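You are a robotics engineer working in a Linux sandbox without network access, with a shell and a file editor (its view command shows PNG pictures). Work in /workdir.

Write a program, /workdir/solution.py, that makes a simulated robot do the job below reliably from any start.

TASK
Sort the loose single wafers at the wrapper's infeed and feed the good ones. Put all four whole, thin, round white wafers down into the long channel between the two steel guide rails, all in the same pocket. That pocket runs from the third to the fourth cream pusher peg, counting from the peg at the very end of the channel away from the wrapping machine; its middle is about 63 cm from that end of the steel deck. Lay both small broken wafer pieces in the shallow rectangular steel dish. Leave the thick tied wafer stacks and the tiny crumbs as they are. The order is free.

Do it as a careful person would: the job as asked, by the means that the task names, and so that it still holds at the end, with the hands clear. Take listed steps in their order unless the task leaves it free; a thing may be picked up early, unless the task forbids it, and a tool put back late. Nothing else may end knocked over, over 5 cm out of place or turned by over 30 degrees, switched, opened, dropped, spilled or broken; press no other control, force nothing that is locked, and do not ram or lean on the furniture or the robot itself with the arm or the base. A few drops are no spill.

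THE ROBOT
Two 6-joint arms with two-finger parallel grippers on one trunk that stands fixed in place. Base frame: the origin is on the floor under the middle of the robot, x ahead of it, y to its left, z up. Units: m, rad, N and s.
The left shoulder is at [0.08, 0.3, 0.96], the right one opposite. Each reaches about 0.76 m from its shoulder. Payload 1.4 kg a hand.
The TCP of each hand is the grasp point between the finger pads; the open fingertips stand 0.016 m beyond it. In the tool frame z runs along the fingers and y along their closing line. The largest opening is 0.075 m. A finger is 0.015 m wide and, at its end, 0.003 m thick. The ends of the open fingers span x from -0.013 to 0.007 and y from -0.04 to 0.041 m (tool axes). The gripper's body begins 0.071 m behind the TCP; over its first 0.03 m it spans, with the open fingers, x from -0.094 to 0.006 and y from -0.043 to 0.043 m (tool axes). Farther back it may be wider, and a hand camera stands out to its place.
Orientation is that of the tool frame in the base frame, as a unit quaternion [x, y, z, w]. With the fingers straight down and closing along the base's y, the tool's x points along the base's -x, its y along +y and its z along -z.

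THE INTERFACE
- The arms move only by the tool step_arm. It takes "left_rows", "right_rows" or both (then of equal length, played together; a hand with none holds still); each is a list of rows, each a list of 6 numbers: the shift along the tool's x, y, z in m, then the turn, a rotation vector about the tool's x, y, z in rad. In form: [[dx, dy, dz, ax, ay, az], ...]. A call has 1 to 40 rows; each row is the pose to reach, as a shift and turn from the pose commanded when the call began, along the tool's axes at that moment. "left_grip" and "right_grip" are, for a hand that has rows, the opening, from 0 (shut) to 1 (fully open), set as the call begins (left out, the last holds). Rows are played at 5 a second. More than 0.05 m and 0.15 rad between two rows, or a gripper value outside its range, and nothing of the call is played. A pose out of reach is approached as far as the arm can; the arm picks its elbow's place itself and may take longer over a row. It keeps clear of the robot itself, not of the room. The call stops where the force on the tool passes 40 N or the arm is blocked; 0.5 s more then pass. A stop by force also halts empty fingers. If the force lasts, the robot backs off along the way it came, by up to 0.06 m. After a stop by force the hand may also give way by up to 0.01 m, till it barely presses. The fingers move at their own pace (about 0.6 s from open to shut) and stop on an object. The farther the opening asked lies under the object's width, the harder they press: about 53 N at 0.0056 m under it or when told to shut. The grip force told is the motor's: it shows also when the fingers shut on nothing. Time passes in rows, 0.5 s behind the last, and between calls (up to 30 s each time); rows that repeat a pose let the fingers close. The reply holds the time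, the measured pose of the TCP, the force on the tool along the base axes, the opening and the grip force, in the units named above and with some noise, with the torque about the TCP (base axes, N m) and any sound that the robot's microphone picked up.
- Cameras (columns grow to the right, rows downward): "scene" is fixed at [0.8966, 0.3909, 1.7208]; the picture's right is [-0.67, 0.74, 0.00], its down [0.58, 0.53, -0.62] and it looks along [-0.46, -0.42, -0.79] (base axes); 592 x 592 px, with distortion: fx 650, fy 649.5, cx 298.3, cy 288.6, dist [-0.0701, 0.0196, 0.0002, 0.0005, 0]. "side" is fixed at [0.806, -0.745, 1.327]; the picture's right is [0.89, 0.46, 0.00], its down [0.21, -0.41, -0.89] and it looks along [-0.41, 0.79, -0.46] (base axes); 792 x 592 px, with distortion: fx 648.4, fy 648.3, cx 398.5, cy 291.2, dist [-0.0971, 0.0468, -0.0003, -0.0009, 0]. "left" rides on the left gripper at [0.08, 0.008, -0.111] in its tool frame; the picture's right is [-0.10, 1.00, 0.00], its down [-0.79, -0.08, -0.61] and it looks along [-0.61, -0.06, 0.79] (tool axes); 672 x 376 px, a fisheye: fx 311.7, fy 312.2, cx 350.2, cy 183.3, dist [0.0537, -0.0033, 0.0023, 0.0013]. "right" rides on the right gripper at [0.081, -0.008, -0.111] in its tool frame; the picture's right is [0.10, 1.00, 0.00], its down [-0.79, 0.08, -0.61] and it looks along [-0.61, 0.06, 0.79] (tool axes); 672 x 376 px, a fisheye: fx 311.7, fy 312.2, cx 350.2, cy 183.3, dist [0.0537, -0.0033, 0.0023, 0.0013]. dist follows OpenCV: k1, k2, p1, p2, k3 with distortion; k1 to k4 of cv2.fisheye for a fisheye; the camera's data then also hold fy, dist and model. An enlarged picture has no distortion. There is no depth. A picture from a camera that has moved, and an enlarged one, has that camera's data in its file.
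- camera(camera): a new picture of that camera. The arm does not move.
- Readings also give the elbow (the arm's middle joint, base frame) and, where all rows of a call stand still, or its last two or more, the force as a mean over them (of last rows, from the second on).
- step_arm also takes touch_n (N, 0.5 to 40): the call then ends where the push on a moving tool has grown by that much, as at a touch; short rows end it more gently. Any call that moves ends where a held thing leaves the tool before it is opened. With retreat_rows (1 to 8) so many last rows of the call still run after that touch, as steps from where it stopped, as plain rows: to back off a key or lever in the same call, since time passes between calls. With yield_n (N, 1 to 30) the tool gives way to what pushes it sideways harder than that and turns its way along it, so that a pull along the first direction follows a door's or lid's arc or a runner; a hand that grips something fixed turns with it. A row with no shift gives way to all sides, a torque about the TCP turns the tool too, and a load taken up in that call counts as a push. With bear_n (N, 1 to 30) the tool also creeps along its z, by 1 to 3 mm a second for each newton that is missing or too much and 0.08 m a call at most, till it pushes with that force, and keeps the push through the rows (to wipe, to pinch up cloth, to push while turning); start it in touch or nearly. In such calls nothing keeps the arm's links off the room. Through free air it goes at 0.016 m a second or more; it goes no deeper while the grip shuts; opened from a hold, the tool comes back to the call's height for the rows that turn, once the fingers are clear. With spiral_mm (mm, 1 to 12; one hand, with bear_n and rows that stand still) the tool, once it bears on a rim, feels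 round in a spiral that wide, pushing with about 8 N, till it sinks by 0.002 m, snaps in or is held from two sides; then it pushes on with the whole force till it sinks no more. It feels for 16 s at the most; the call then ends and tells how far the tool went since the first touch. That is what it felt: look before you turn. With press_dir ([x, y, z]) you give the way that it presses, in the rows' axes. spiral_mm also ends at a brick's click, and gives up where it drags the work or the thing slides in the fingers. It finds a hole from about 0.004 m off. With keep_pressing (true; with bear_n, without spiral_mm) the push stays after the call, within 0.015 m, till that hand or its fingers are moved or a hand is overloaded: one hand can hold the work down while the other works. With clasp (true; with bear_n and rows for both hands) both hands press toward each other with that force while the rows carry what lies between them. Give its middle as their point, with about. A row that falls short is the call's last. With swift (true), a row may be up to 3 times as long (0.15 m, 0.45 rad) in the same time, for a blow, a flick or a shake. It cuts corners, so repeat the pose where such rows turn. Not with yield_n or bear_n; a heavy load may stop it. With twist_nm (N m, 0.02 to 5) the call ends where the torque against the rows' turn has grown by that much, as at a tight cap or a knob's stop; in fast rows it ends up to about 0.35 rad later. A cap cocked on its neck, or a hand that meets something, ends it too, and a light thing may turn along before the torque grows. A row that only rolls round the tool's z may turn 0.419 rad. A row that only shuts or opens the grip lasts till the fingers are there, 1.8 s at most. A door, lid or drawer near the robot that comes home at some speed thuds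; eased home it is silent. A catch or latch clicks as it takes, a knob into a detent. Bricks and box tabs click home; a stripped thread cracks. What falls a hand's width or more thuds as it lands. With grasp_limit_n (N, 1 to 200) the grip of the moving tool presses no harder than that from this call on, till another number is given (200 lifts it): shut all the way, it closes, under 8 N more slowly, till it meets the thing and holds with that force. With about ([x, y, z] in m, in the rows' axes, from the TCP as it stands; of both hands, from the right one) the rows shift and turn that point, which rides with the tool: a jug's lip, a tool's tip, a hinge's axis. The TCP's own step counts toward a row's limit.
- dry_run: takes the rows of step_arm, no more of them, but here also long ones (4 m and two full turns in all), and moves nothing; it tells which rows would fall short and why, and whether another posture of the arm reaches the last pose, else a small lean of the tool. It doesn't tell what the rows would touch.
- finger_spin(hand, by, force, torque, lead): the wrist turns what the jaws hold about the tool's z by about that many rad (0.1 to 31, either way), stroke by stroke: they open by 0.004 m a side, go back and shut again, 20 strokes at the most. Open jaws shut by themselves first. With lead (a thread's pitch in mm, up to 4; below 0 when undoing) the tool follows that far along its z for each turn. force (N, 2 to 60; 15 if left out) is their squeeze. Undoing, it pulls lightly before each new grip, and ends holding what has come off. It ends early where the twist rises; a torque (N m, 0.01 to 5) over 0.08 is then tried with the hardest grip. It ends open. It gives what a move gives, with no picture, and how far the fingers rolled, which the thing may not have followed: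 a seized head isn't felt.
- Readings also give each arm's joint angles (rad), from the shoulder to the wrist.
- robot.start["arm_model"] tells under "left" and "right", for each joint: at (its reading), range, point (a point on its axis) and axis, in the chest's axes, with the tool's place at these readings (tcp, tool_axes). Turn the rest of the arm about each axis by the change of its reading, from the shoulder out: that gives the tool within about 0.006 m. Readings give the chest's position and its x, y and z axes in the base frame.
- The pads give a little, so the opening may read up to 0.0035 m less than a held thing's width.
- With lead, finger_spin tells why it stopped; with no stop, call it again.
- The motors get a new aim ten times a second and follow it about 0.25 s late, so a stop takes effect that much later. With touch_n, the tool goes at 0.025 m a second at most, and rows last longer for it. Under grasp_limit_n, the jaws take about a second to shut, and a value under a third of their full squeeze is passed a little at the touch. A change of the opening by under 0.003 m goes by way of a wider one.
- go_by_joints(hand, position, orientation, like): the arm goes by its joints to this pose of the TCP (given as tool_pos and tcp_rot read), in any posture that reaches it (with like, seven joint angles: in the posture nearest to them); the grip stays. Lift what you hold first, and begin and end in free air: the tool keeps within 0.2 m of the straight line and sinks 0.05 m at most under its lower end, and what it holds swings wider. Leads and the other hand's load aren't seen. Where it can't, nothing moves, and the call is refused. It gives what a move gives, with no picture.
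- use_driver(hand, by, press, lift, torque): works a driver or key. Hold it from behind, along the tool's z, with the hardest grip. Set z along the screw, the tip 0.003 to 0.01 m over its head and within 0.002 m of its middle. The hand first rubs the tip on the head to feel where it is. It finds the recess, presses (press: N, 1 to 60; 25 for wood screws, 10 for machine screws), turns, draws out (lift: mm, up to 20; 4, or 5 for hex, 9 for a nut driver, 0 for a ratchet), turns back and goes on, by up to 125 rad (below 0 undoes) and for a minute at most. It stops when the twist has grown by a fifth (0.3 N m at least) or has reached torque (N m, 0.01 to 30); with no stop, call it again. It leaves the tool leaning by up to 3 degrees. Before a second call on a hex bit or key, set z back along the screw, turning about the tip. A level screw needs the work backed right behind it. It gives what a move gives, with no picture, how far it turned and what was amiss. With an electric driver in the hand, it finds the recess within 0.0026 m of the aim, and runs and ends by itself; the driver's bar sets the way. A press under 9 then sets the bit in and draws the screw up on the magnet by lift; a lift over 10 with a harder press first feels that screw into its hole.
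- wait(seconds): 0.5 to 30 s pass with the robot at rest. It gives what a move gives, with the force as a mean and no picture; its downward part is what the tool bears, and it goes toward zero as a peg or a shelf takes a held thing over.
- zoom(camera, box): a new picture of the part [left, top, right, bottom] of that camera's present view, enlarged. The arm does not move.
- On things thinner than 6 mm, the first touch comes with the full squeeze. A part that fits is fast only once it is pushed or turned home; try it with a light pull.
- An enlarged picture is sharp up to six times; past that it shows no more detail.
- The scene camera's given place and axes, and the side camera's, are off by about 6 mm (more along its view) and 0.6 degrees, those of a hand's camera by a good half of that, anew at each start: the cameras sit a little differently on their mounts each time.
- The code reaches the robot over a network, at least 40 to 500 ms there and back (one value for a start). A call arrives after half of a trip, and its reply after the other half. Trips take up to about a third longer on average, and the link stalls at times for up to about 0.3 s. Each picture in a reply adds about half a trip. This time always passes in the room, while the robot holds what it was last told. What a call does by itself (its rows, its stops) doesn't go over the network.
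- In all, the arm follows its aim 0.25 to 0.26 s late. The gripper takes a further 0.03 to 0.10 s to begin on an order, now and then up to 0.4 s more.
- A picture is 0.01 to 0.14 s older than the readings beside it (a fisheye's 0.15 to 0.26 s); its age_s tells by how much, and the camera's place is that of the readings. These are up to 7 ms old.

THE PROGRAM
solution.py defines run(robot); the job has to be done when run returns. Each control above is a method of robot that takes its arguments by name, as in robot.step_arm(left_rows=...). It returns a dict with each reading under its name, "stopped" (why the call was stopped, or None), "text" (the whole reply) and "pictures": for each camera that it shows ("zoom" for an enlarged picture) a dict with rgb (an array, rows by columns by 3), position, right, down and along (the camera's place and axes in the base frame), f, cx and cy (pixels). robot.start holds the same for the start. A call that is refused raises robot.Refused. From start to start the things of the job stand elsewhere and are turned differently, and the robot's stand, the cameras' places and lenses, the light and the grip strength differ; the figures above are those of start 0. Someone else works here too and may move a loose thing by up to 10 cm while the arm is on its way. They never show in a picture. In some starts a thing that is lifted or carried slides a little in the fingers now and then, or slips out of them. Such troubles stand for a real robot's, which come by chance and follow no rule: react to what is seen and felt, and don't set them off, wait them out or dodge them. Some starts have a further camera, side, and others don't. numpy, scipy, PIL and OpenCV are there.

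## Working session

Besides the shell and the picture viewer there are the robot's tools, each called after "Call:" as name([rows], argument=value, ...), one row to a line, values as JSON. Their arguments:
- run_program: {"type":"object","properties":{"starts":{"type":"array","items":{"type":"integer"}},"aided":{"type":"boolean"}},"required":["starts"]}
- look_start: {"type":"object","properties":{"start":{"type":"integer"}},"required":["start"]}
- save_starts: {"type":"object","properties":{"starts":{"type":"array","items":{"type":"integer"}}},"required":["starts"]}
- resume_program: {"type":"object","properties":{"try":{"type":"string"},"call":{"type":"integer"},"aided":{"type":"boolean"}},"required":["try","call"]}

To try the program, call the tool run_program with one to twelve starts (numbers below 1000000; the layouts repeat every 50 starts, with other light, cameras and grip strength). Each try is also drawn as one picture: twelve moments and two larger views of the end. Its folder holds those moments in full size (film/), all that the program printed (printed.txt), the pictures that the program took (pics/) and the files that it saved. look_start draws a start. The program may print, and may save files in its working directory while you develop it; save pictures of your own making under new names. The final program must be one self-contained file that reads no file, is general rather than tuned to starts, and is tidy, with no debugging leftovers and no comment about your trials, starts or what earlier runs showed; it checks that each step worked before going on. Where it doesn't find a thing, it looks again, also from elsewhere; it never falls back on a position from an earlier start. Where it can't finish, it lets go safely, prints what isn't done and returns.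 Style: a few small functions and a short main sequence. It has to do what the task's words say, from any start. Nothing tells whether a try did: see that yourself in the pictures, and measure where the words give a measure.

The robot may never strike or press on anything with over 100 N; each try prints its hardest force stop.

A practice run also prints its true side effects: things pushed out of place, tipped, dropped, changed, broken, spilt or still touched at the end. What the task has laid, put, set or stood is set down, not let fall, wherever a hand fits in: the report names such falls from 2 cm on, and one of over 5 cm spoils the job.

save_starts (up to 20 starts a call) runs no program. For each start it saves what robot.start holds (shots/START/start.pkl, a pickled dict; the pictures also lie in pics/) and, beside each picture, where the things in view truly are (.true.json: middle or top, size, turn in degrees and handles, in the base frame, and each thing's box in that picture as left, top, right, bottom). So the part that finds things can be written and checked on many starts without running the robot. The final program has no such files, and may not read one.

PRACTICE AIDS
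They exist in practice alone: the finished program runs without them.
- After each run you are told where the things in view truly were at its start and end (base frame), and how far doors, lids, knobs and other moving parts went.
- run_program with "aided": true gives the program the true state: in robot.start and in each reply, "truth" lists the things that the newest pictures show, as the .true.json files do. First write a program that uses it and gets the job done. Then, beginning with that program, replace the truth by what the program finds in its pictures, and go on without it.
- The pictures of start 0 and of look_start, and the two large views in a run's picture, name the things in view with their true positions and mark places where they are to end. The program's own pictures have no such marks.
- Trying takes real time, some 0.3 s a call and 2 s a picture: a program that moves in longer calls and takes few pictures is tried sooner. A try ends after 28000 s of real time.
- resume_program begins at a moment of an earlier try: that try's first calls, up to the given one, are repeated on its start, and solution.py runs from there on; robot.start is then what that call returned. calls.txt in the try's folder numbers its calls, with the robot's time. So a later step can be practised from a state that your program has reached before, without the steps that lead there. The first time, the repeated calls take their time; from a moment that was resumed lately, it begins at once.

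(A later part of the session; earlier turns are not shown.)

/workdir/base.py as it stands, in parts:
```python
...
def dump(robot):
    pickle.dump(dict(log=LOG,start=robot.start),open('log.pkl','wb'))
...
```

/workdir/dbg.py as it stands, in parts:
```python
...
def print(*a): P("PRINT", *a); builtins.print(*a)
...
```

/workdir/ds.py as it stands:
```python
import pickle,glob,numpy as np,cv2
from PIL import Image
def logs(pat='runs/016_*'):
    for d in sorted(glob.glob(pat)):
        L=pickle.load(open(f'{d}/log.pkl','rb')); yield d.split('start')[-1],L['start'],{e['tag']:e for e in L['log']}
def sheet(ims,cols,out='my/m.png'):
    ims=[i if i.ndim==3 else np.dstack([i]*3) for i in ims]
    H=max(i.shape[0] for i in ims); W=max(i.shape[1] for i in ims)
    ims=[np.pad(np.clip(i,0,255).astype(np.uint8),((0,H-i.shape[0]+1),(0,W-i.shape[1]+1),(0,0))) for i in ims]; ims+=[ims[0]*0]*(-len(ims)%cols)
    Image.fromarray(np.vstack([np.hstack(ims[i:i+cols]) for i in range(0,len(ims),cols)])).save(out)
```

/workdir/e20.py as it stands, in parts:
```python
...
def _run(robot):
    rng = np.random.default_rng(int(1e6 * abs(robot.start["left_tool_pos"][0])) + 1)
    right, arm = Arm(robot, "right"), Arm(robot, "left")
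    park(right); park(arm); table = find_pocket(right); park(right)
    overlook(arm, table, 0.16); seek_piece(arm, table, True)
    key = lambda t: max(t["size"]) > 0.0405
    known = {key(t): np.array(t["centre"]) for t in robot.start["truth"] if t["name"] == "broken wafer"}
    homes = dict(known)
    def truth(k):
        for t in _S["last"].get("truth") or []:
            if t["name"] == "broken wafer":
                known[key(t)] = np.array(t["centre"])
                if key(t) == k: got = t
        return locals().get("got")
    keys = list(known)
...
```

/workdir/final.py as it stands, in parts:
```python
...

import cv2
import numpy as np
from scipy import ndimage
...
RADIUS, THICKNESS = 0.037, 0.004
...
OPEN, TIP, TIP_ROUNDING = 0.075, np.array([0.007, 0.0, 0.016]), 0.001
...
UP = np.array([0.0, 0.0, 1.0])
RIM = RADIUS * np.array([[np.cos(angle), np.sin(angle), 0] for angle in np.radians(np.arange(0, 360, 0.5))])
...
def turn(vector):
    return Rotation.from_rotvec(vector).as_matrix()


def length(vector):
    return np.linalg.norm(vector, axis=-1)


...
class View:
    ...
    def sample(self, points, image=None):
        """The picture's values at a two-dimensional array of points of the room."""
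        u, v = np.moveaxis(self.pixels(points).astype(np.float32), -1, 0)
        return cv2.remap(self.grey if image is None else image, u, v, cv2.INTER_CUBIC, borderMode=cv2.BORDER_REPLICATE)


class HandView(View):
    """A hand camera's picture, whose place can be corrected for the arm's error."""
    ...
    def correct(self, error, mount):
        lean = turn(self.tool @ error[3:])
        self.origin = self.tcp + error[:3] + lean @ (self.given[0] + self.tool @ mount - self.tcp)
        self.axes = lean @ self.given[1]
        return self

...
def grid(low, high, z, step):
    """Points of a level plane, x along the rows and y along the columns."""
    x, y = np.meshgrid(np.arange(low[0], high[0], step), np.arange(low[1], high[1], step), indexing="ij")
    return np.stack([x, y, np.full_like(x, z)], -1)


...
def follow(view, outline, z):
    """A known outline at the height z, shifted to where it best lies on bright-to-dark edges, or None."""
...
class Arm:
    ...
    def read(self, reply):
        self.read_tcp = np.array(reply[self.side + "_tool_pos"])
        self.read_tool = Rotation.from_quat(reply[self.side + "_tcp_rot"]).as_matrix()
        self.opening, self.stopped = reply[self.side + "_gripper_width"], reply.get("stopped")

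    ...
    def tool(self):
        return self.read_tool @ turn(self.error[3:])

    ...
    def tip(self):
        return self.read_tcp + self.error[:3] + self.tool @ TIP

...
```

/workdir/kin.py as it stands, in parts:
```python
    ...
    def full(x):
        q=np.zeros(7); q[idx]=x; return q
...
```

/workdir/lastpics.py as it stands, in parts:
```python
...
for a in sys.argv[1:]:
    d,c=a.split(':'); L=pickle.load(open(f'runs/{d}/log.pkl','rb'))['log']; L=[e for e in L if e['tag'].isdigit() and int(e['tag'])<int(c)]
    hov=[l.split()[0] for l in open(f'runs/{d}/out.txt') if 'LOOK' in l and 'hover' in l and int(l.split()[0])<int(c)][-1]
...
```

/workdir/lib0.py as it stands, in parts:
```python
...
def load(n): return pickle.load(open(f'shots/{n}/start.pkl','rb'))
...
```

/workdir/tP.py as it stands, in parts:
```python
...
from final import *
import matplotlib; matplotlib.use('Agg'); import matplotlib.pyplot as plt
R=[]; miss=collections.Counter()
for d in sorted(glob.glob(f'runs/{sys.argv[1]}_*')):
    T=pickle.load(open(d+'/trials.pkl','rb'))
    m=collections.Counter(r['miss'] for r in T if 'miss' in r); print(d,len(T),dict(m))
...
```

View /workdir/my/m.png

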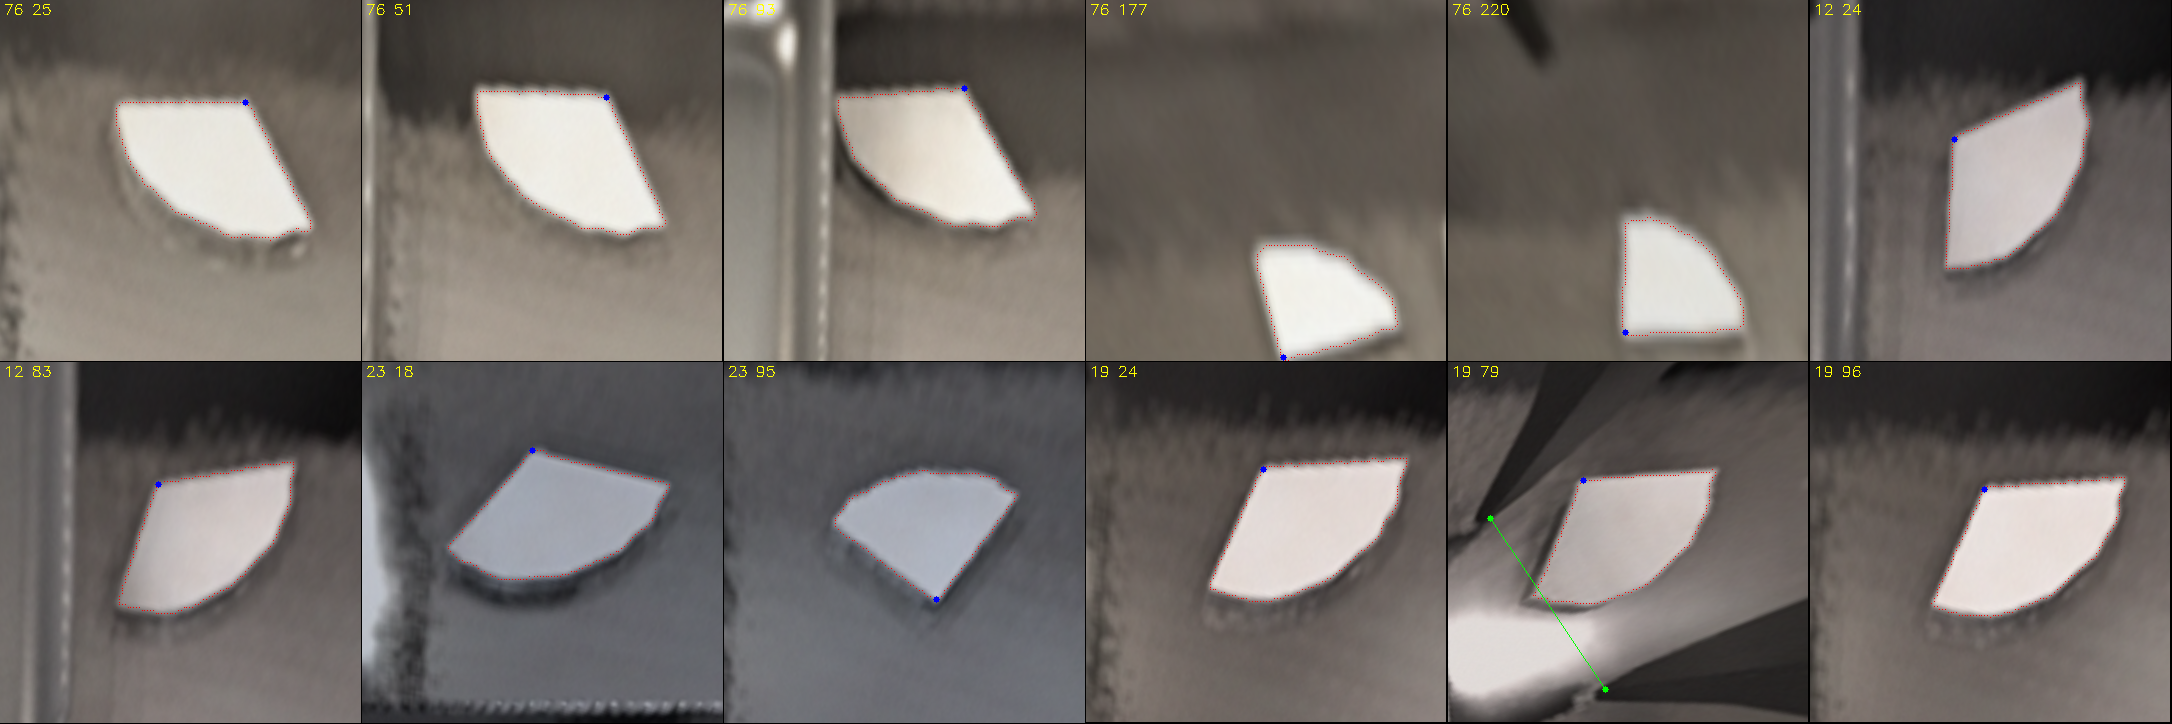

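```bash
cd /workdir; python3 - <<'E'
s=open('tP.py').read()
s=s.replace("import matplotlib; matplotlib.use('Agg'); import matplotlib.pyplot as plt\n","import cv2\n")
s=s[:s.index('f,ax=')]+'''ims=[]
for lo,hi in ((0,16),(16,22),(22,33),(33,60)):
    im=np.full((400,600,3),255,np.uint8); px=lambda x,y:(int(280+x*20),int(200-y*11))
    for v in range(-15,16,5):
        cv2.line(im,px(v,-20),px(v,20),(200,200,200) if v else (0,0,0)); cv2.line(im,px(-20,v),px(20,v),(200,200,200) if v else (0,0,0))
    for r in R:
        if lo<=r['T']<hi:
            c=(0,160,0) if r['held'] and r['dw']>-2.5 else (0,200,220) if r['held'] else (0,0,255) if r['mv'][0]>0 else (255,0,0)
            cv2.circle(im,px(r['ap'],r['com']),5,c,-1 if r['k'] else 2)
            if not r['held']: cv2.putText(im,'%s/%d %.0f'%(r['d'][14:],r['trial'],r['mv'][0]),np.add(px(r['ap'],r['com']),[6,0]).tolist(),0,0.35,(0,0,0))
    cv2.putText(im,f'tilt {lo}-{hi}; x apex ahead of tip, y middle ahead of apex, grid 5mm',(3,12),0,0.45,(0,0,0)); cv2.rectangle(im,(0,0),(599,399),(0,0,0),2); ims.append(im)
cv2.imwrite('my/m.png',np.vstack([np.hstack(ims[:2]),np.hstack(ims[2:])]))
'''
open('tP.py','w').write(s)
E
python3 tP.py 037
```

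```text
runs/037_start11 22 {'lost': 2}
runs/037_start12 22 {'no plan': 10}
runs/037_start13 22 {'lost': 1, 'gone': 2}
runs/037_start14 22 {}
runs/037_start16 22 {'no plan': 6}
runs/037_start17 22 {}
runs/037_start19 22 {}
runs/037_start23 22 {'unseen': 19}
runs/037_start5 22 {}
runs/037_start76 22 {'unseen': 10}
170 133
```

View /workdir/my/m.png

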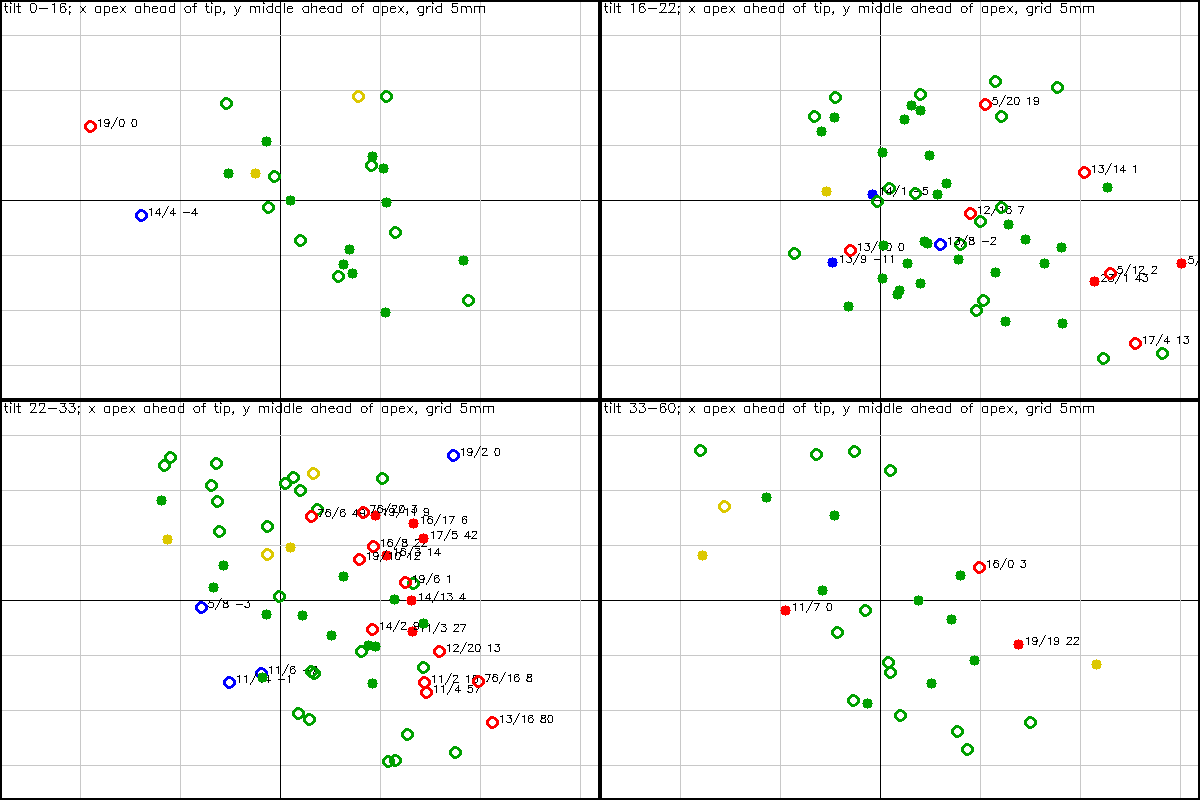

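```bash
cd /workdir; python3 - <<'E'
import pickle,numpy as np
from final import *
R=pickle.load(open('my/R.pkl','rb'))
for r in R: r['u']=r['ap']+0.3*r['com']-np.interp(r['T'],[18,28,45],[3.5,0.5,0])
print('misses by |u|')
for r in sorted(R,key=lambda r:abs(r['u'])):
    if not r['held'] and abs(r['u'])<5.5: print(r['d'][14:],r['trial'],'k',int(r['k']),'u%.1f com%.0f T%.0f yaw%.0f tw%.0f roll%.1f lat%.1f dw%.1f'%(r['u'],r['com'],r['T'],np.degrees(r['yaw']),np.degrees(r['twist']),np.degrees(r['tool'][2,1]),1e3*(r['o'][:,1].min()+r['o'][:,1].max())/2,r['dw']),r['mv'].round(),'o2',r.get('opening2'),'t1',r['t1'] and r['t1']['tilt'], r['pics'])
for lo,hi in ((-99,-5),(-5,-3),(-3,-1),(-1,1),(1,3),(3,5),(5,99)):
    S=[r for r in R if lo<=r['u']<hi]; print(lo,hi,len(S),sum(r['held'] for r in S))
print('droop')
for lo,hi in ((0,3),(3,6),(6,9),(9,12),(12,20)):
    print(lo,hi,[(r['t2']['tilt'],r['t3']['tilt']) if r['t3']['tilt']>25 or r['t2']['tilt']>5 else 0 for r in R if r['held'] and lo<=abs(r['com'])<hi and r.get('t2') and r.get('t3')])
for r in R:
    if r['d'].endswith('76'): print(r['trial'],r['held'],'u%.1f com%.0f T%.0f dw%.1f'%(r['u'],r['com'],r['T'],r['dw']),[r.get(t) and (r[t]['tilt'],r[t]['centre'][2]) for t in('t0','t1','t2','t3')])
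E
```

```text
misses by |u|
13 8 k 0 u-1.3 com-4 T19 yaw-21 tw17 roll-0.5 lat3.6 dw-6.4 [-2. -1.  1.] o2 None t1 2 [214]
12 16 k 0 u1.7 com-1 T21 yaw-41 tw-15 roll-0.3 lat-0.0 dw-6.2 [ 7. -2.  1.] o2 None t1 3 [282]
14 2 k 0 u2.1 com-3 T24 yaw-4 tw28 roll-0.1 lat1.7 dw-5.9 [ 9. -3.  0.] o2 None t1 0 [73]
76 6 k 0 u3.4 com8 T29 yaw12 tw41 roll-0.4 lat4.3 dw-6.5 [ 49. -18.   0.] o2 None t1 0 [147]
11 6 k 0 u-3.4 com-7 T29 yaw24 tw35 roll-0.1 lat0.2 dw-7.3 [-7. -1.  0.] o2 None t1 0 [177, 185]
14 1 k 1 u-3.7 com0 T18 yaw-58 tw-34 roll0.3 lat-0.9 dw-4.6 [-5.  3.  0.] o2 0.0255 t1 0 [53]
11 3 k 1 u4.2 com-3 T24 yaw-51 tw-46 roll0.3 lat-1.8 dw-7.2 [27. -5.  0.] o2 None t1 0 [108, 119]
11 4 k 0 u4.4 com-8 T30 yaw10 tw26 roll0.1 lat1.0 dw-6.9 [57. 18.  0.] o2 None t1 0 [137]
5 20 k 0 u4.4 com9 T18 yaw28 tw50 roll-0.1 lat-0.7 dw-4.6 [19.  4.  0.] o2 0.0285 t1 0 [502]
5 8 k 0 u-4.5 com-1 T30 yaw-50 tw-30 roll0.2 lat1.7 dw-6.3 [-3. -2.  0.] o2 None t1 0 [213]
11 2 k 0 u4.6 com-7 T30 yaw-4 tw12 roll-0.0 lat2.6 dw-5.7 [10. -2.  0.] o2 None t1 1 [90]
19 10 k 0 u4.7 com4 T30 yaw16 tw48 roll0.3 lat2.1 dw-7.4 [12.  4.  0.] o2 None t1 0 [300]
16 3 k 1 u4.9 com4 T24 yaw-61 tw-53 roll0.5 lat-0.3 dw-6.0 [14.  0.  0.] o2 None t1 0 [101, 111]
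14 13 k 1 u5.0 com-0 T24 yaw2 tw26 roll-0.2 lat1.9 dw-1.8 [4. 1. 0.] o2 0.0245 t1 1 [346]
23 1 k 1 u5.0 com-7 T18 yaw-41 tw-31 roll0.1 lat-0.8 dw-6.7 [ 43. -10.   0.] o2 None t1 0 [51]
12 20 k 0 u5.2 com-5 T25 yaw-25 tw1 roll-0.1 lat2.4 dw-6.6 [13. -3.  0.] o2 None t1 0 [333]
11 7 k 1 u-5.2 com-1 T38 yaw-48 tw-40 roll-0.2 lat2.1 dw-3.0 [ 0. -1.  0.] o2 0.0248 t1 0 [203]
76 20 k 0 u5.3 com8 T25 yaw-47 tw-17 roll-0.1 lat1.8 dw-7.5 [3. 2. 0.] o2 None t1 0 [342]
17 4 k 0 u5.4 com-13 T18 yaw-68 tw-33 roll-0.3 lat-1.1 dw-6.6 [13.  3.  0.] o2 None t1 1 [118]
-99 -5 16 10
-5 -3 25 22
-3 -1 30 29
-1 1 26 26
1 3 24 22
3 5 25 16
5 99 24 8
droop
0 3 [0, 0, 0, 0, 0, 0, 0, 0, 0, 0, 0, 0, 0, 0, 0, 0, 0, 0, 0, 0, 0, 0, 0, 0, 0, 0, 0, 0, 0, 0, 0, 0]
3 6 [0, 0, 0, 0, 0, 0, 0, 0, 0, 0, 0, 0, 0, 0, 0, 0, 0, 0, 0, 0, 0, 0, 0, 0, 0, 0, 0, 0, 0, 0, 0]
6 9 [0, 0, 0, 0, 0, 0, 0, 0, 0, 0, 0, 0, 0, 0, 0, 0, 0, 0, 0, 0, 0, 0, 0, 0, 0, 0, 0, 0]
9 12 [0, 0, 0, 0, 0, 0, 0, 0, 0, 0, 0, 0, 0, 0, 0, 0, 0, 0, 0, 0, 0, 0, 0, 0, 0, 0, 0, 0, 0]
12 20 [0, 0, 0, 0, 0, 0, 0, 0, 0, 0, 0, 0, 0]
0 True u0.6 com13 T38 dw-1.0 [(0, 0.882), (1, 0.882), (0, 0.903), (14, 0.899)]
1 True u8.8 com-6 T37 dw-5.1 [(0, 0.882), (0, 0.882), (0, 0.882), (0, 0.882)]
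2 True u3.5 com10 T28 dw-1.1 [(0, 0.882), (0, 0.882), (2, 0.897), (5, 0.9)]
4 True u0.1 com12 T31 dw-1.2 [(0, 0.882), (0, 0.882), (0, 0.906), (7, 0.899)]
6 False u3.4 com8 T29 dw-6.5 [(0, 0.882), (0, 0.882), None, None]
8 True u0.3 com-14 T46 dw-1.1 [(0, 0.882), (0, 0.882), (1, 0.895), (8, 0.905)]
10 True u4.2 com-14 T31 dw-2.2 [(0, 0.882), (0, 0.882), (1, 0.897), (6, 0.899)]
12 True u-2.9 com-10 T27 dw-0.3 [(0, 0.882), (0, 0.882), (1, 0.895), (3, 0.905)]
14 True u-4.3 com-9 T38 dw-0.1 [(0, 0.882), (0, 0.882), (1, 0.893), (13, 0.898)]
16 False u6.5 com-7 T26 dw-3.5 [(0, 0.882), (0, 0.882), (0, 0.882), None]
18 True u-1.6 com6 T29 dw-1.5 [(0, 0.882), (0, 0.882), (0, 0.903), (4, 0.896)]
20 False u5.3 com8 T25 dw-7.5 [(0, 0.882), (0, 0.882), None, None]
```

```bash
cd /workdir
cat > tF.py <<'E'
import pickle,glob,sys,numpy as np
from final import *
out=[]
for d in sorted(glob.glob(f'runs/037_*')):
    T=pickle.load(open(d+'/trials.pkl','rb')); L={e['tag']:e for e in pickle.load(open(d+'/log.pkl','rb'))['log']}
    for r in T:
        for c in r.get('pics',[]):
            e=L[str(c)]; h=L[str(r['hover'])]
            f=lambda e:[t for t in e['truth'] if t['name']=='broken wafer' and (max(t['size'])>.0405)==r['k']]
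            if not f(e) or not f(h): print('no truth',d,c); continue
            moved=np.subtract(f(e)[0]['centre'],f(h)[0]['centre']); dy=f(e)[0]['yaw']-f(h)[0]['yaw']
            out.append(dict(d=d[5:],c=c,e=e,first=r['first'],moved=moved,dy=dy,yaw=r.get('yaw'),miss=r.get('miss')))
pickle.dump(out,open('my/F.pkl','wb'))
E
python3 tF.py; cat > tF2.py <<'E'
import pickle,numpy as np
from final import *
S=[]
for o in pickle.load(open('my/F.pkl','rb')):
    e=o['e']; v=HandView(e['pic'],e['p'],e['R']).correct(e['error'],e['mount']); tool=e['R']@turn(e['error'][3:]); tip=e['p']+e['error'][:3]+tool@TIP
    s=follow(v,o['first'],tip[2]-TIP_ROUNDING+THICKNESS)
    sh=None if s is None else ((s[0]-o['first'][0])[:2]*1e3).round(1)
    if s is not None: S.append(length(sh))
    if s is None or length(sh)>11 or length(o['moved'])>0.003: print(o['d'],o['c'],sh,'moved',(o['moved']*1e3).round(),o['dy'],o['miss'],'tilt %.0f'%np.degrees(np.arccos(-tool[2,2])))
print(len(S),np.percentile(S,[50,75,90,97]))
E
python3 tF2.py
```

```text
037_start11 412 None moved [0. 0. 0.] 0.0 lost tilt 38
037_start11 451 None moved [0. 0. 0.] 0.0 lost tilt 39
037_start11 491 [-12.5   5. ] moved [0. 0. 0.] 0.0 None tilt 20
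037_start13 300 None moved [0. 0. 0.] 0.0 lost tilt 15
037_start14 117 [10.5 12.5] moved [0. 0. 0.] 0.0 None tilt 12
037_start19 34 [10.5 13.5] moved [0. 0. 0.] 0.0 None tilt 12
210 [3.53553391 5.22015325 6.51920241 7.87126387]
```

```bash
cd /workdir; python3 pv.py 3 037_start11:412,451,491 037_start13:300 037_start14:117 037_start19:34; python3 - <<'E'
import cv2
im=cv2.imread('/workdir/my/m.png'); cv2.imwrite('/workdir/my/m.png',cv2.resize(im,None,fx=.8,fy=.8,interpolation=cv2.INTER_AREA))
E
```

```text
(no output)
```

View /workdir/my/m.png

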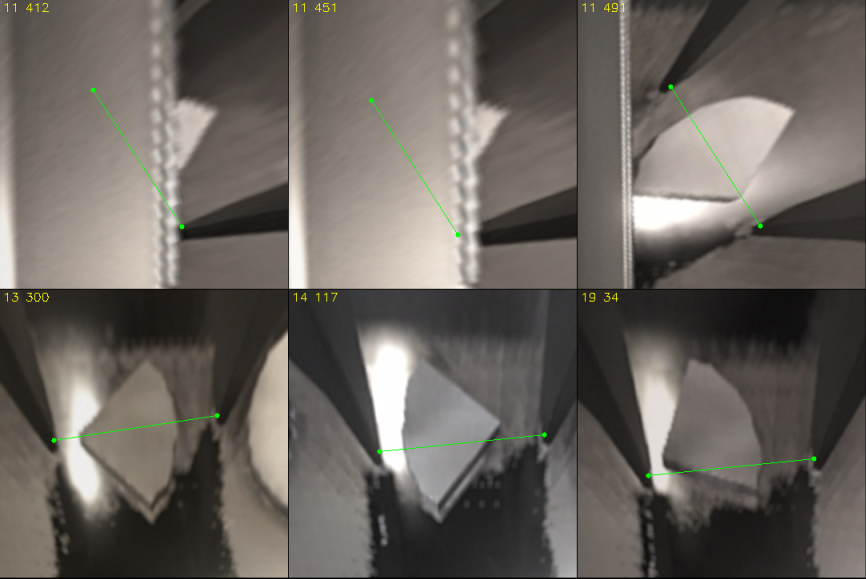

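```bash
cd /workdir; cat > tF3.py <<'E'
import pickle,glob,numpy as np,os
from final import *
if not os.path.exists('my/F2.pkl'):
    D=[(o['d'],o['c'],o['e'],o['first']) for o in pickle.load(open('my/F.pkl','rb'))]
    for d in sorted(glob.glob('runs/03[356]_*')):
        L=pickle.load(open(d+'/log.pkl','rb'))['log']; prev=None
        for e in L:
            if e['where'].startswith('pick<pick_wafer'):
                tool=e['R']@turn(e['error'][3:]); tip=e['p']+e['error'][:3]+tool@TIP
                W=[np.array(t['centre']) for t in e['truth'] if t['name']=='single sago wafer']
                if W and length(min(W,key=lambda c:length(c-tip))-tip)<0.04: D.append((d[5:]+'W',e['tag'],e,min(W,key=lambda c:length(c-tip))+RIM))
    pickle.dump(D,open('my/F2.pkl','wb'))
D=pickle.load(open('my/F2.pkl','rb'))
def score(view, outline, z, kind):
    outline = outline * [1, 1, 0] + z * UP
    points = outline[::len(outline) // 48]
    inward = np.cross(UP, np.roll(points, 1, 0) - np.roll(points, -1, 0))
    inward *= np.sign(np.sum(inward * (points.mean(0) - points))) / length(inward)[:, None]
    near = np.sum(inward * (points - view.origin), 1) > 0.04
    points, inward = np.concatenate([points, points[near] - THICKNESS * UP]), np.concatenate([inward, inward[near]])
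    shifts = grid((-0.014, -0.014), (0.014, 0.014), 0, 0.0005).reshape(-1, 1, 3)
    inner, outer = (view.sample(points + shifts + side * 0.001 * inward) for side in (1, -1))
    if kind==0: s=np.tanh((inner - outer) / 25).mean(1)
    if kind==1: e=np.tanh((inner - outer) / 25); s=np.maximum(e,-e*(outer>np.median(inner,1,keepdims=True)+30)).mean(1)
    if kind==2:
        face=np.median(inner,1,keepdims=True); e=np.tanh((inner - outer) / 25); s=(np.maximum(e,-e*(outer>face+30))*(inner<face+50)).mean(1)
    if kind==3:
        e=np.tanh((inner - outer) / 25); s=np.maximum(e,-0.5*e).mean(1)
    b=shifts[s.argmax(),0]; far=length(shifts[:,0]-b)>0.006
    return b[:2]*1e3,s.max(),s[far].max()
res=[]
for d,c,e,first in D:
    v=HandView(e['pic'],e['p'],e['R']).correct(e['error'],e['mount']); tool=e['R']@turn(e['error'][3:]); tip=e['p']+e['error'][:3]+tool@TIP
    r=[score(v,first,tip[2]-TIP_ROUNDING+THICKNESS,k) for k in range(4)]; res.append([[x[1],x[1]-x[2]] for x in r])
    if max(length(x[0]-r[0][0]) for x in r)>1.6 or min(x[1] for x in r)<0.42: print(d,c,' | '.join('%s %.2f/%.2f'%(x[0].round(1),x[1],x[2]) for x in r))
res=np.array(res); print(len(res)); print(np.percentile(res,[1,5,50],0).round(2).transpose(1,2,0).reshape(4,-1))
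# absent: same pictures, outline put 7 cm aside
A=[]
for d,c,e,first in D[::3]:
    v=HandView(e['pic'],e['p'],e['R']).correct(e['error'],e['mount']); tool=e['R']@turn(e['error'][3:]); tip=e['p']+e['error'][:3]+tool@TIP
    A.append([score(v,first+[0,0.045,0],tip[2]-TIP_ROUNDING+THICKNESS,k)[1] for k in range(4)])
print(np.percentile(A,[50,90,99],0).round(2))
E
python3 tF3.py
```

```text
037_start11 29 [1.5 5. ] 0.73/0.50 | [2.  4.5] 0.76/0.53 | [2.5 4. ] 0.75/0.49 | [4. 4.] 0.82/0.48
037_start11 38 [1.5 5. ] 0.72/0.46 | [1.5 5. ] 0.74/0.53 | [2. 5.] 0.73/0.49 | [3.5 4. ] 0.81/0.49
037_start11 62 [0.5 5. ] 0.79/0.51 | [1. 5.] 0.80/0.54 | [1.5 4.5] 0.79/0.48 | [3.  3.5] 0.87/0.51
037_start11 71 [0.5 4. ] 0.79/0.45 | [0.5 4. ] 0.80/0.48 | [1.  3.5] 0.80/0.48 | [2.5 3. ] 0.86/0.49
037_start11 248 [-2.5  1. ] 0.61/0.40 | [-2.5  2.5] 0.75/0.49 | [-1.  2.] 0.63/0.46 | [-2.5  2.5] 0.72/0.49
037_start11 270 [4.5 3. ] 0.54/0.48 | [3. 2.] 0.77/0.52 | [3. 2.] 0.77/0.46 | [4. 3.] 0.67/0.53
037_start11 278 [5.5 5.5] 0.56/0.51 | [4.  4.5] 0.82/0.57 | [4.  4.5] 0.82/0.52 | [5.  5.5] 0.72/0.60
037_start11 339 [-3.5  0. ] 0.57/0.56 | [3.5 4. ] 0.77/0.59 | [3. 4.] 0.75/0.53 | [3.5 5. ] 0.72/0.60
037_start11 360 [0.5 3. ] 0.78/0.46 | [0.5 3. ] 0.80/0.50 | [0.5 3.5] 0.79/0.49 | [2.5 3. ] 0.84/0.50
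037_start11 385 [8. 4.] 0.53/0.41 | [4. 4.] 0.70/0.50 | [4.  3.5] 0.69/0.46 | [3.5 3.5] 0.72/0.46
037_start11 412 [-1.5  2. ] 0.22/0.15 | [-1.5  2. ] 0.32/0.25 | [-1.5  2. ] 0.31/0.24 | [-1.5  2. ] 0.34/0.25
037_start11 451 [1. 0.] 0.18/0.16 | [0.5 0. ] 0.32/0.23 | [1. 0.] 0.30/0.23 | [0.5 0. ] 0.30/0.23
037_start11 491 [-12.5   5. ] 0.52/0.45 | [-0.5  2.5] 0.80/0.56 | [-0.5  2.5] 0.80/0.52 | [-1.   2.5] 0.76/0.57
037_start11 500 [0.5 2.5] 0.68/0.28 | [-2.  3.] 0.79/0.50 | [-1.   2.5] 0.75/0.46 | [-1.  3.] 0.84/0.46
037_start11 557 [1.5 1. ] 0.49/0.29 | [1.  1.5] 0.55/0.37 | [3.  0.5] 0.40/0.26 | [1.  1.5] 0.59/0.40
037_start12 282 [-1.5  0. ] 0.68/0.38 | [ 0. -1.] 0.74/0.36 | [ 0. -1.] 0.74/0.36 | [ 0. -1.] 0.83/0.37
037_start12 306 [-2.5 -1.5] 0.65/0.32 | [-1.5 -1. ] 0.72/0.35 | [-0.5 -0.5] 0.70/0.34 | [-1. -1.] 0.78/0.38
037_start13 35 [-2.   0.5] 0.69/0.49 | [-0.5  1.5] 0.76/0.51 | [-0.5  1.5] 0.73/0.36 | [-0.5  1.5] 0.86/0.51
037_start13 269 [-5.  -0.5] 0.71/0.48 | [-4.5 -1. ] 0.76/0.53 | [-4.  -0.5] 0.72/0.40 | [-3. -1.] 0.84/0.55
037_start13 292 [6.5 2.5] 0.40/0.32 | [2.5 2.5] 0.73/0.44 | [2.5 2.5] 0.71/0.39 | [3.5 2.5] 0.70/0.43
037_start13 300 [7. 3.] 0.33/0.30 | [2.5 3. ] 0.73/0.41 | [2.5 3. ] 0.71/0.37 | [3.5 2.5] 0.66/0.47
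037_start14 53 [0.  0.5] 0.48/0.48 | [-2.   3.5] 0.67/0.53 | [-2.   3.5] 0.67/0.49 | [-1.5  3. ] 0.71/0.54
037_start14 117 [10.5 12.5] 0.57/0.41 | [2.5 3. ] 0.72/0.58 | [2.5 3. ] 0.70/0.41 | [3.  3.5] 0.67/0.59
037_start14 437 [0.5 2.5] 0.70/0.44 | [1. 3.] 0.75/0.46 | [2. 4.] 0.73/0.37 | [2.  3.5] 0.82/0.42
037_start14 461 [2. 4.] 0.68/0.43 | [2.5 3.5] 0.76/0.52 | [2. 3.] 0.72/0.40 | [2.5 2. ] 0.81/0.52
037_start14 483 [-1. -2.] 0.72/0.50 | [-3.  -1.5] 0.80/0.57 | [-3.  -1.5] 0.80/0.47 | [-3.5 -2. ] 0.85/0.57
037_start16 29 [1.5 4. ] 0.69/0.43 | [3.5 4. ] 0.76/0.47 | [3.5 4. ] 0.76/0.44 | [3.5 4. ] 0.85/0.51
037_start16 48 [-0.5  4.5] 0.73/0.46 | [0.  4.5] 0.79/0.53 | [0.5 4.5] 0.76/0.53 | [1.5 4. ] 0.83/0.56
037_start16 192 [-3.5  1.5] 0.71/0.46 | [-3.  1.] 0.79/0.48 | [-2.5  0.5] 0.77/0.41 | [-2.   0.5] 0.83/0.44
037_start16 216 [0.5 3. ] 0.74/0.40 | [1.  2.5] 0.78/0.45 | [2. 3.] 0.76/0.43 | [2.5 2.5] 0.85/0.50
037_start16 235 [1. 6.] 0.72/0.44 | [2.  6.5] 0.77/0.49 | [3.5 6.5] 0.72/0.44 | [3.  6.5] 0.86/0.48
037_start16 362 [0.5 4. ] 0.74/0.43 | [1. 4.] 0.77/0.48 | [2.5 4. ] 0.66/0.42 | [3. 4.] 0.82/0.49
037_start17 225 [-6. -4.] 0.64/0.42 | [-5.  -3.5] 0.68/0.44 | [-4.  -3.5] 0.60/0.37 | [-5.  -3.5] 0.75/0.45
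037_start17 325 [-2.   0.5] 0.50/0.50 | [-1.  -0.5] 0.76/0.54 | [-2.5 -1.5] 0.73/0.42 | [-2. -1.] 0.70/0.54
037_start17 349 [-4.5 -5.5] 0.50/0.44 | [-2. -3.] 0.85/0.54 | [-2.5 -3. ] 0.84/0.50 | [-2. -3.] 0.77/0.51
037_start17 553 [-1.5 -1.5] 0.75/0.44 | [-1.5 -1.5] 0.79/0.49 | [ 0.5 -1. ] 0.72/0.41 | [-0.5 -1. ] 0.81/0.47
037_start17 572 [-3.  -0.5] 0.79/0.48 | [-2.5 -1.5] 0.80/0.52 | [-0.5 -1.5] 0.75/0.35 | [-1. -1.] 0.85/0.44
037_start19 34 [10.5 13.5] 0.37/0.27 | [3.5 4.5] 0.72/0.47 | [3.5 4.5] 0.72/0.42 | [3.5 4.5] 0.68/0.42
037_start19 76 [0. 2.] 0.44/0.42 | [-2.5  5.5] 0.86/0.50 | [-2.  5.] 0.85/0.46 | [-2.5  5.5] 0.69/0.48
037_start19 99 [3. 3.] 0.66/0.52 | [4.5 3. ] 0.76/0.54 | [5.  3.5] 0.76/0.51 | [4.5 3. ] 0.87/0.54
037_start19 139 [0.5 2. ] 0.72/0.41 | [2.  2.5] 0.76/0.45 | [2. 3.] 0.71/0.40 | [2.5 2.5] 0.85/0.46
037_start5 146 [-4. -3.] 0.69/0.46 | [-3.5 -2.5] 0.76/0.46 | [-3.5 -2.5] 0.68/0.38 | [-2.  -1.5] 0.81/0.43
037_start5 333 [-1.  -0.5] 0.54/0.39 | [0.5 0.5] 0.75/0.45 | [0.5 0.5] 0.75/0.45 | [0.5 0.5] 0.76/0.48
037_start5 358 [-6.  2.] 0.50/0.47 | [-0.5  0.5] 0.87/0.65 | [-1.   0.5] 0.86/0.64 | [-1.   0.5] 0.77/0.63
037_start5 371 [-10.    2.5] 0.55/0.47 | [-1.5  0.5] 0.85/0.66 | [-0.5  0.5] 0.85/0.61 | [-1.   0.5] 0.79/0.66
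037_start5 393 [ 2.5 -0.5] 0.45/0.40 | [-1.  -0.5] 0.69/0.48 | [-1.5  0. ] 0.68/0.47 | [ 0.  -0.5] 0.71/0.51
037_start5 416 [-6.  4.] 0.62/0.48 | [-1.   1.5] 0.86/0.67 | [-1.   1.5] 0.86/0.67 | [-1.   1.5] 0.77/0.68
037_start5 434 [0.5 1.5] 0.58/0.47 | [-1.5  2. ] 0.81/0.55 | [-1.5  2. ] 0.81/0.55 | [0.  1.5] 0.78/0.56
037_start5 520 [0.5 1.5] 0.75/0.39 | [1.  1.5] 0.79/0.40 | [2. 0.] 0.69/0.33 | [2. 0.] 0.81/0.44
037_start76 38 [2.5 3. ] 0.67/0.42 | [4.5 4. ] 0.75/0.45 | [4. 4.] 0.75/0.37 | [4.5 4. ] 0.86/0.51
037_start76 170 [1.5 2.5] 0.58/0.29 | [2.5 2.5] 0.64/0.36 | [2.5 2.5] 0.64/0.35 | [3.5 2.5] 0.69/0.44
037_start76 284 [3. 4.] 0.74/0.47 | [3.5 4. ] 0.78/0.49 | [3.5 4. ] 0.78/0.49 | [4.5 3. ] 0.84/0.43
033_start11W 125 [-0.5  3.5] 0.72/0.43 | [-2.5  4. ] 0.74/0.51 | [-2.5  4.5] 0.65/0.51 | [-2.5  4. ] 0.79/0.52
033_start11W 137 [-1.   3.5] 0.73/0.43 | [-2.5  3.5] 0.75/0.42 | [-1.5  4. ] 0.67/0.37 | [-3.  4.] 0.80/0.47
033_start11W 175 [0. 3.] 0.73/0.47 | [-3.5  4. ] 0.75/0.51 | [-2.5  4. ] 0.73/0.44 | [-2.5  3.5] 0.81/0.50
033_start11W 268 [0.5 6.5] 0.68/0.46 | [-1.5  7. ] 0.75/0.44 | [-1.  7.] 0.71/0.39 | [-1.5  7. ] 0.81/0.46
033_start11W 340 [-2.  6.] 0.74/0.39 | [-4.   6.5] 0.76/0.49 | [-4.5  7. ] 0.71/0.47 | [-3.5  6.5] 0.82/0.49
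033_start11W 351 [-0.5  9.5] 0.71/0.38 | [-2.5  9.5] 0.75/0.42 | [-1.5  9.5] 0.71/0.36 | [-2.   9.5] 0.80/0.46
033_start11W 360 [-0.5 10. ] 0.71/0.44 | [-2.5 10. ] 0.78/0.45 | [-2.5 10. ] 0.71/0.39 | [-2.5 10. ] 0.83/0.49
033_start11W 364 [-0.5  9.5] 0.71/0.44 | [-2.5 10. ] 0.75/0.40 | [-2. 10.] 0.71/0.35 | [-2.5 10. ] 0.80/0.43
033_start12W 100 [ 0.  -4.5] 0.55/0.29 | [ 0.5 -4.5] 0.68/0.41 | [ 1.5 -3.5] 0.58/0.39 | [ 1.  -4.5] 0.74/0.45
033_start12W 175 [-6.5 -1.5] 0.34/0.23 | [-6.5 -1.5] 0.38/0.30 | [-6.  -1.5] 0.30/0.20 | [-7. -2.] 0.39/0.38
033_start12W 191 [-6.5 -9.5] 0.32/0.23 | [-6.  -9.5] 0.39/0.39 | [-6.5 -9.5] 0.35/0.30 | [-13.5 -14. ] 0.45/0.43
033_start12W 204 [-1. -4.] 0.61/0.34 | [ 0.  -3.5] 0.73/0.42 | [ 1. -3.] 0.66/0.39 | [ 0.5 -3.5] 0.80/0.46
033_start12W 314 [-14.   6.] 0.41/0.33 | [-14.   6.] 0.53/0.50 | [-14.    7.5] 0.44/0.38 | [-8.  1.] 0.61/0.58
033_start12W 349 [-14.   4.] 0.41/0.32 | [-14.    4.5] 0.51/0.47 | [-14.    4.5] 0.44/0.37 | [-7.5 -1. ] 0.58/0.57
033_start12W 384 [-14.    3.5] 0.39/0.31 | [-14.    3.5] 0.51/0.45 | [-12.5   3. ] 0.44/0.39 | [-13.   4.] 0.58/0.55
033_start12W 405 [-14.    1.5] 0.41/0.31 | [-12.    1.5] 0.56/0.48 | [-12.5   1.5] 0.46/0.42 | [-14.    1.5] 0.63/0.60
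033_start12W 413 [-13.   2.] 0.42/0.27 | [-13.   2.] 0.56/0.48 | [-12.5   1. ] 0.48/0.38 | [-13.   1.] 0.62/0.58
033_start12W 477 [-14.  -4.] 0.40/0.32 | [-14.  -4.] 0.55/0.49 | [-12.5  -4.5] 0.49/0.42 | [-14.  -4.] 0.62/0.61
033_start12W 500 [-13.5  -3.5] 0.41/0.37 | [-12.   -3.5] 0.58/0.48 | [-11.   -3.5] 0.49/0.45 | [-11.5  -3.5] 0.65/0.61
033_start12W 509 [-14.   -2.5] 0.44/0.36 | [-11.5  -2.5] 0.58/0.50 | [-11.5  -3. ] 0.50/0.43 | [-11.5  -2.5] 0.66/0.63
033_start19W 349 [ 2.  -1.5] 0.60/0.30 | [-1.  -1.5] 0.75/0.50 | [ 0.5 -1.5] 0.66/0.37 | [ 0. -2.] 0.79/0.47
033_start19W 396 [ 2.5 -1. ] 0.64/0.31 | [ 0.5 -1.5] 0.74/0.44 | [ 1.  -1.5] 0.72/0.37 | [ 0.5 -1.5] 0.83/0.44
033_start19W 462 [-0.5 -1.5] 0.67/0.31 | [-0.5 -1.5] 0.74/0.42 | [ 1.5 -1. ] 0.68/0.32 | [ 1.  -1.5] 0.80/0.42
033_start5W 106 [4.  1.5] 0.73/0.42 | [4.  1.5] 0.77/0.51 | [2.  1.5] 0.65/0.48 | [2. 2.] 0.81/0.53
033_start5W 162 [3.5 1.5] 0.71/0.37 | [3.  1.5] 0.76/0.48 | [1.5 2.5] 0.72/0.41 | [1.5 1.5] 0.81/0.51
033_start5W 192 [4.5 3.5] 0.76/0.45 | [3.5 3.5] 0.78/0.54 | [5.  3.5] 0.65/0.42 | [2.5 4. ] 0.81/0.50
033_start5W 290 [-2.5  1. ] 0.70/0.42 | [-2.5  1. ] 0.78/0.46 | [-0.5  1.5] 0.65/0.36 | [-1.   1.5] 0.82/0.46
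033_start5W 371 [-4.5  6.5] 0.81/0.41 | [-5.  7.] 0.82/0.51 | [-6.5  7.5] 0.71/0.41 | [-6.5  7.5] 0.84/0.51
033_start5W 408 [-12.  13.] 0.47/0.39 | [-14.  11.] 0.60/0.41 | [-12.5  12.5] 0.43/0.34 | [-13.5  13.5] 0.65/0.51
033_start5W 418 [-8.5  9. ] 0.64/0.44 | [-9.5 10. ] 0.73/0.52 | [-8.  10.5] 0.57/0.34 | [-9.5 10.5] 0.79/0.52
035_start111W 127 [-2.5  4.5] 0.70/0.42 | [-3.5  4.5] 0.73/0.43 | [-4.   5.5] 0.70/0.48 | [-4.   5.5] 0.78/0.48
035_start111W 139 [-3.   3.5] 0.76/0.45 | [-3.5  3.5] 0.79/0.49 | [-4.5  4.5] 0.70/0.47 | [-3.5  3.5] 0.82/0.52
035_start111W 219 [-5.   1.5] 0.66/0.34 | [-5.   1.5] 0.74/0.43 | [-3.5  2.5] 0.61/0.38 | [-4.  2.] 0.79/0.46
035_start111W 252 [0.  4.5] 0.73/0.40 | [-2.  5.] 0.74/0.48 | [-2.5  5.5] 0.72/0.40 | [-2.  5.] 0.80/0.50
035_start111W 264 [0.5 6. ] 0.75/0.41 | [0.5 6. ] 0.77/0.57 | [-1.  7.] 0.74/0.42 | [-1.   6.5] 0.80/0.49
035_start111W 329 [-3.   6.5] 0.72/0.40 | [-3.5  6.5] 0.77/0.51 | [-5.   7.5] 0.70/0.47 | [-4.5  7. ] 0.81/0.49
035_start111W 354 [-0.5  8.5] 0.79/0.44 | [-1.5  8. ] 0.79/0.53 | [-3.   8.5] 0.75/0.45 | [-2.   8.5] 0.83/0.48
035_start12W 99 [-1.5 -2.5] 0.58/0.36 | [-0.5 -2. ] 0.69/0.43 | [ 0.5 -1.5] 0.57/0.39 | [-0.5 -2. ] 0.76/0.46
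035_start12W 181 [ 1. -5.] 0.59/0.34 | [ 1.5 -3.5] 0.69/0.42 | [ 1.5 -3.5] 0.69/0.41 | [ 2.  -3.5] 0.77/0.50
035_start12W 211 [ 0. -4.] 0.53/0.35 | [ 1. -4.] 0.66/0.39 | [ 2. -4.] 0.52/0.34 | [ 1.5 -4. ] 0.74/0.43
035_start12W 241 [-2.5 -2. ] 0.62/0.31 | [-2. -2.] 0.69/0.42 | [-1. -1.] 0.57/0.36 | [-2. -2.] 0.74/0.48
035_start23W 209 [ 2. -1.] 0.70/0.39 | [ 0.5 -1.5] 0.73/0.45 | [ 0.5 -1. ] 0.72/0.44 | [ 0.  -1.5] 0.77/0.47
035_start23W 229 [ 2.  -0.5] 0.72/0.32 | [0.5 0.5] 0.74/0.45 | [1.  0.5] 0.73/0.39 | [0.5 0.5] 0.79/0.47
035_start23W 335 [ 3.  -0.5] 0.70/0.31 | [ 2.5 -0.5] 0.76/0.45 | [2. 0.] 0.75/0.39 | [1.5 0.5] 0.80/0.46
035_start23W 346 [ 3.5 -1. ] 0.72/0.37 | [ 2.  -1.5] 0.75/0.46 | [ 1.5 -1. ] 0.74/0.43 | [ 1.5 -0.5] 0.80/0.48
035_start23W 415 [ 2. -1.] 0.69/0.37 | [ 1. -1.] 0.74/0.43 | [ 0.  -0.5] 0.71/0.46 | [ 1. -1.] 0.79/0.46
035_start26W 131 [ 5.5 -0.5] 0.62/0.57 | [ 2. -2.] 0.73/0.52 | [ 2.  -0.5] 0.67/0.45 | [ 2.5 -1.5] 0.79/0.49
035_start26W 218 [ 0.5 -0.5] 0.70/0.61 | [1.5 0. ] 0.76/0.55 | [2. 1.] 0.75/0.44 | [2.5 0.5] 0.83/0.51
035_start26W 228 [-2.  0.] 0.69/0.42 | [-2.  0.] 0.76/0.51 | [-0.5  1. ] 0.60/0.45 | [0. 0.] 0.79/0.51
035_start26W 253 [-1.  -0.5] 0.70/0.42 | [-0.5 -0.5] 0.77/0.51 | [ 0.  -1.5] 0.68/0.46 | [ 1.  -0.5] 0.83/0.50
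035_start26W 305 [-0.5 -1. ] 0.73/0.49 | [-0.5 -1. ] 0.77/0.52 | [ 0.  -0.5] 0.73/0.40 | [1. 0.] 0.83/0.47
035_start26W 330 [-1.  0.] 0.75/0.42 | [-1.  0.] 0.80/0.51 | [-0.5  0. ] 0.71/0.45 | [1.  0.5] 0.84/0.57
036_start12W 303 [ 1.5 -3.5] 0.58/0.37 | [ 2. -3.] 0.71/0.41 | [ 3.5 -2.5] 0.64/0.34 | [ 3. -3.] 0.79/0.42
036_start12W 317 [ 2. -3.] 0.55/0.37 | [ 3. -2.] 0.66/0.42 | [ 3.5 -2. ] 0.56/0.37 | [ 3.5 -1.5] 0.74/0.47
036_start24W 188 [-2.  5.] 0.62/0.47 | [-1.5  5. ] 0.75/0.48 | [0. 5.] 0.69/0.40 | [-1.  5.] 0.80/0.46
036_start24W 199 [-1.5  5.5] 0.62/0.31 | [-1.5  5.5] 0.74/0.41 | [0.5 5.5] 0.66/0.37 | [-0.5  5.5] 0.78/0.43
036_start24W 228 [-3.   4.5] 0.59/0.47 | [-2.5  4.5] 0.72/0.49 | [-1.   4.5] 0.69/0.40 | [-1.5  4. ] 0.80/0.48
036_start24W 265 [-4.  4.] 0.65/0.47 | [-3.   4.5] 0.72/0.48 | [-2.  4.] 0.67/0.42 | [-2.5  4.5] 0.81/0.48
036_start24W 289 [-4.  4.] 0.72/0.38 | [-3.5  4. ] 0.76/0.44 | [-2.   3.5] 0.69/0.35 | [-2.5  4. ] 0.82/0.44
036_start76W 494 [-4.   3.5] 0.67/0.38 | [-4.   3.5] 0.73/0.44 | [-2.5  2.5] 0.69/0.37 | [-2.5  3. ] 0.79/0.47
036_start9W 199 [-4.  -1.5] 0.60/0.42 | [-2.  -1.5] 0.69/0.44 | [-2.5 -2. ] 0.55/0.40 | [-2.  -1.5] 0.77/0.48
406
[[0.34 0.46 0.66 0.02 0.07 0.28]
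 [0.51 0.58 0.76 0.06 0.14 0.29]
 [0.41 0.51 0.71 0.04 0.11 0.3 ]
 [0.58 0.65 0.8  0.01 0.1  0.32]]
[[0.12 0.22 0.2  0.23]
 [0.29 0.45 0.39 0.43]
 [0.55 0.61 0.51 0.58]]
```

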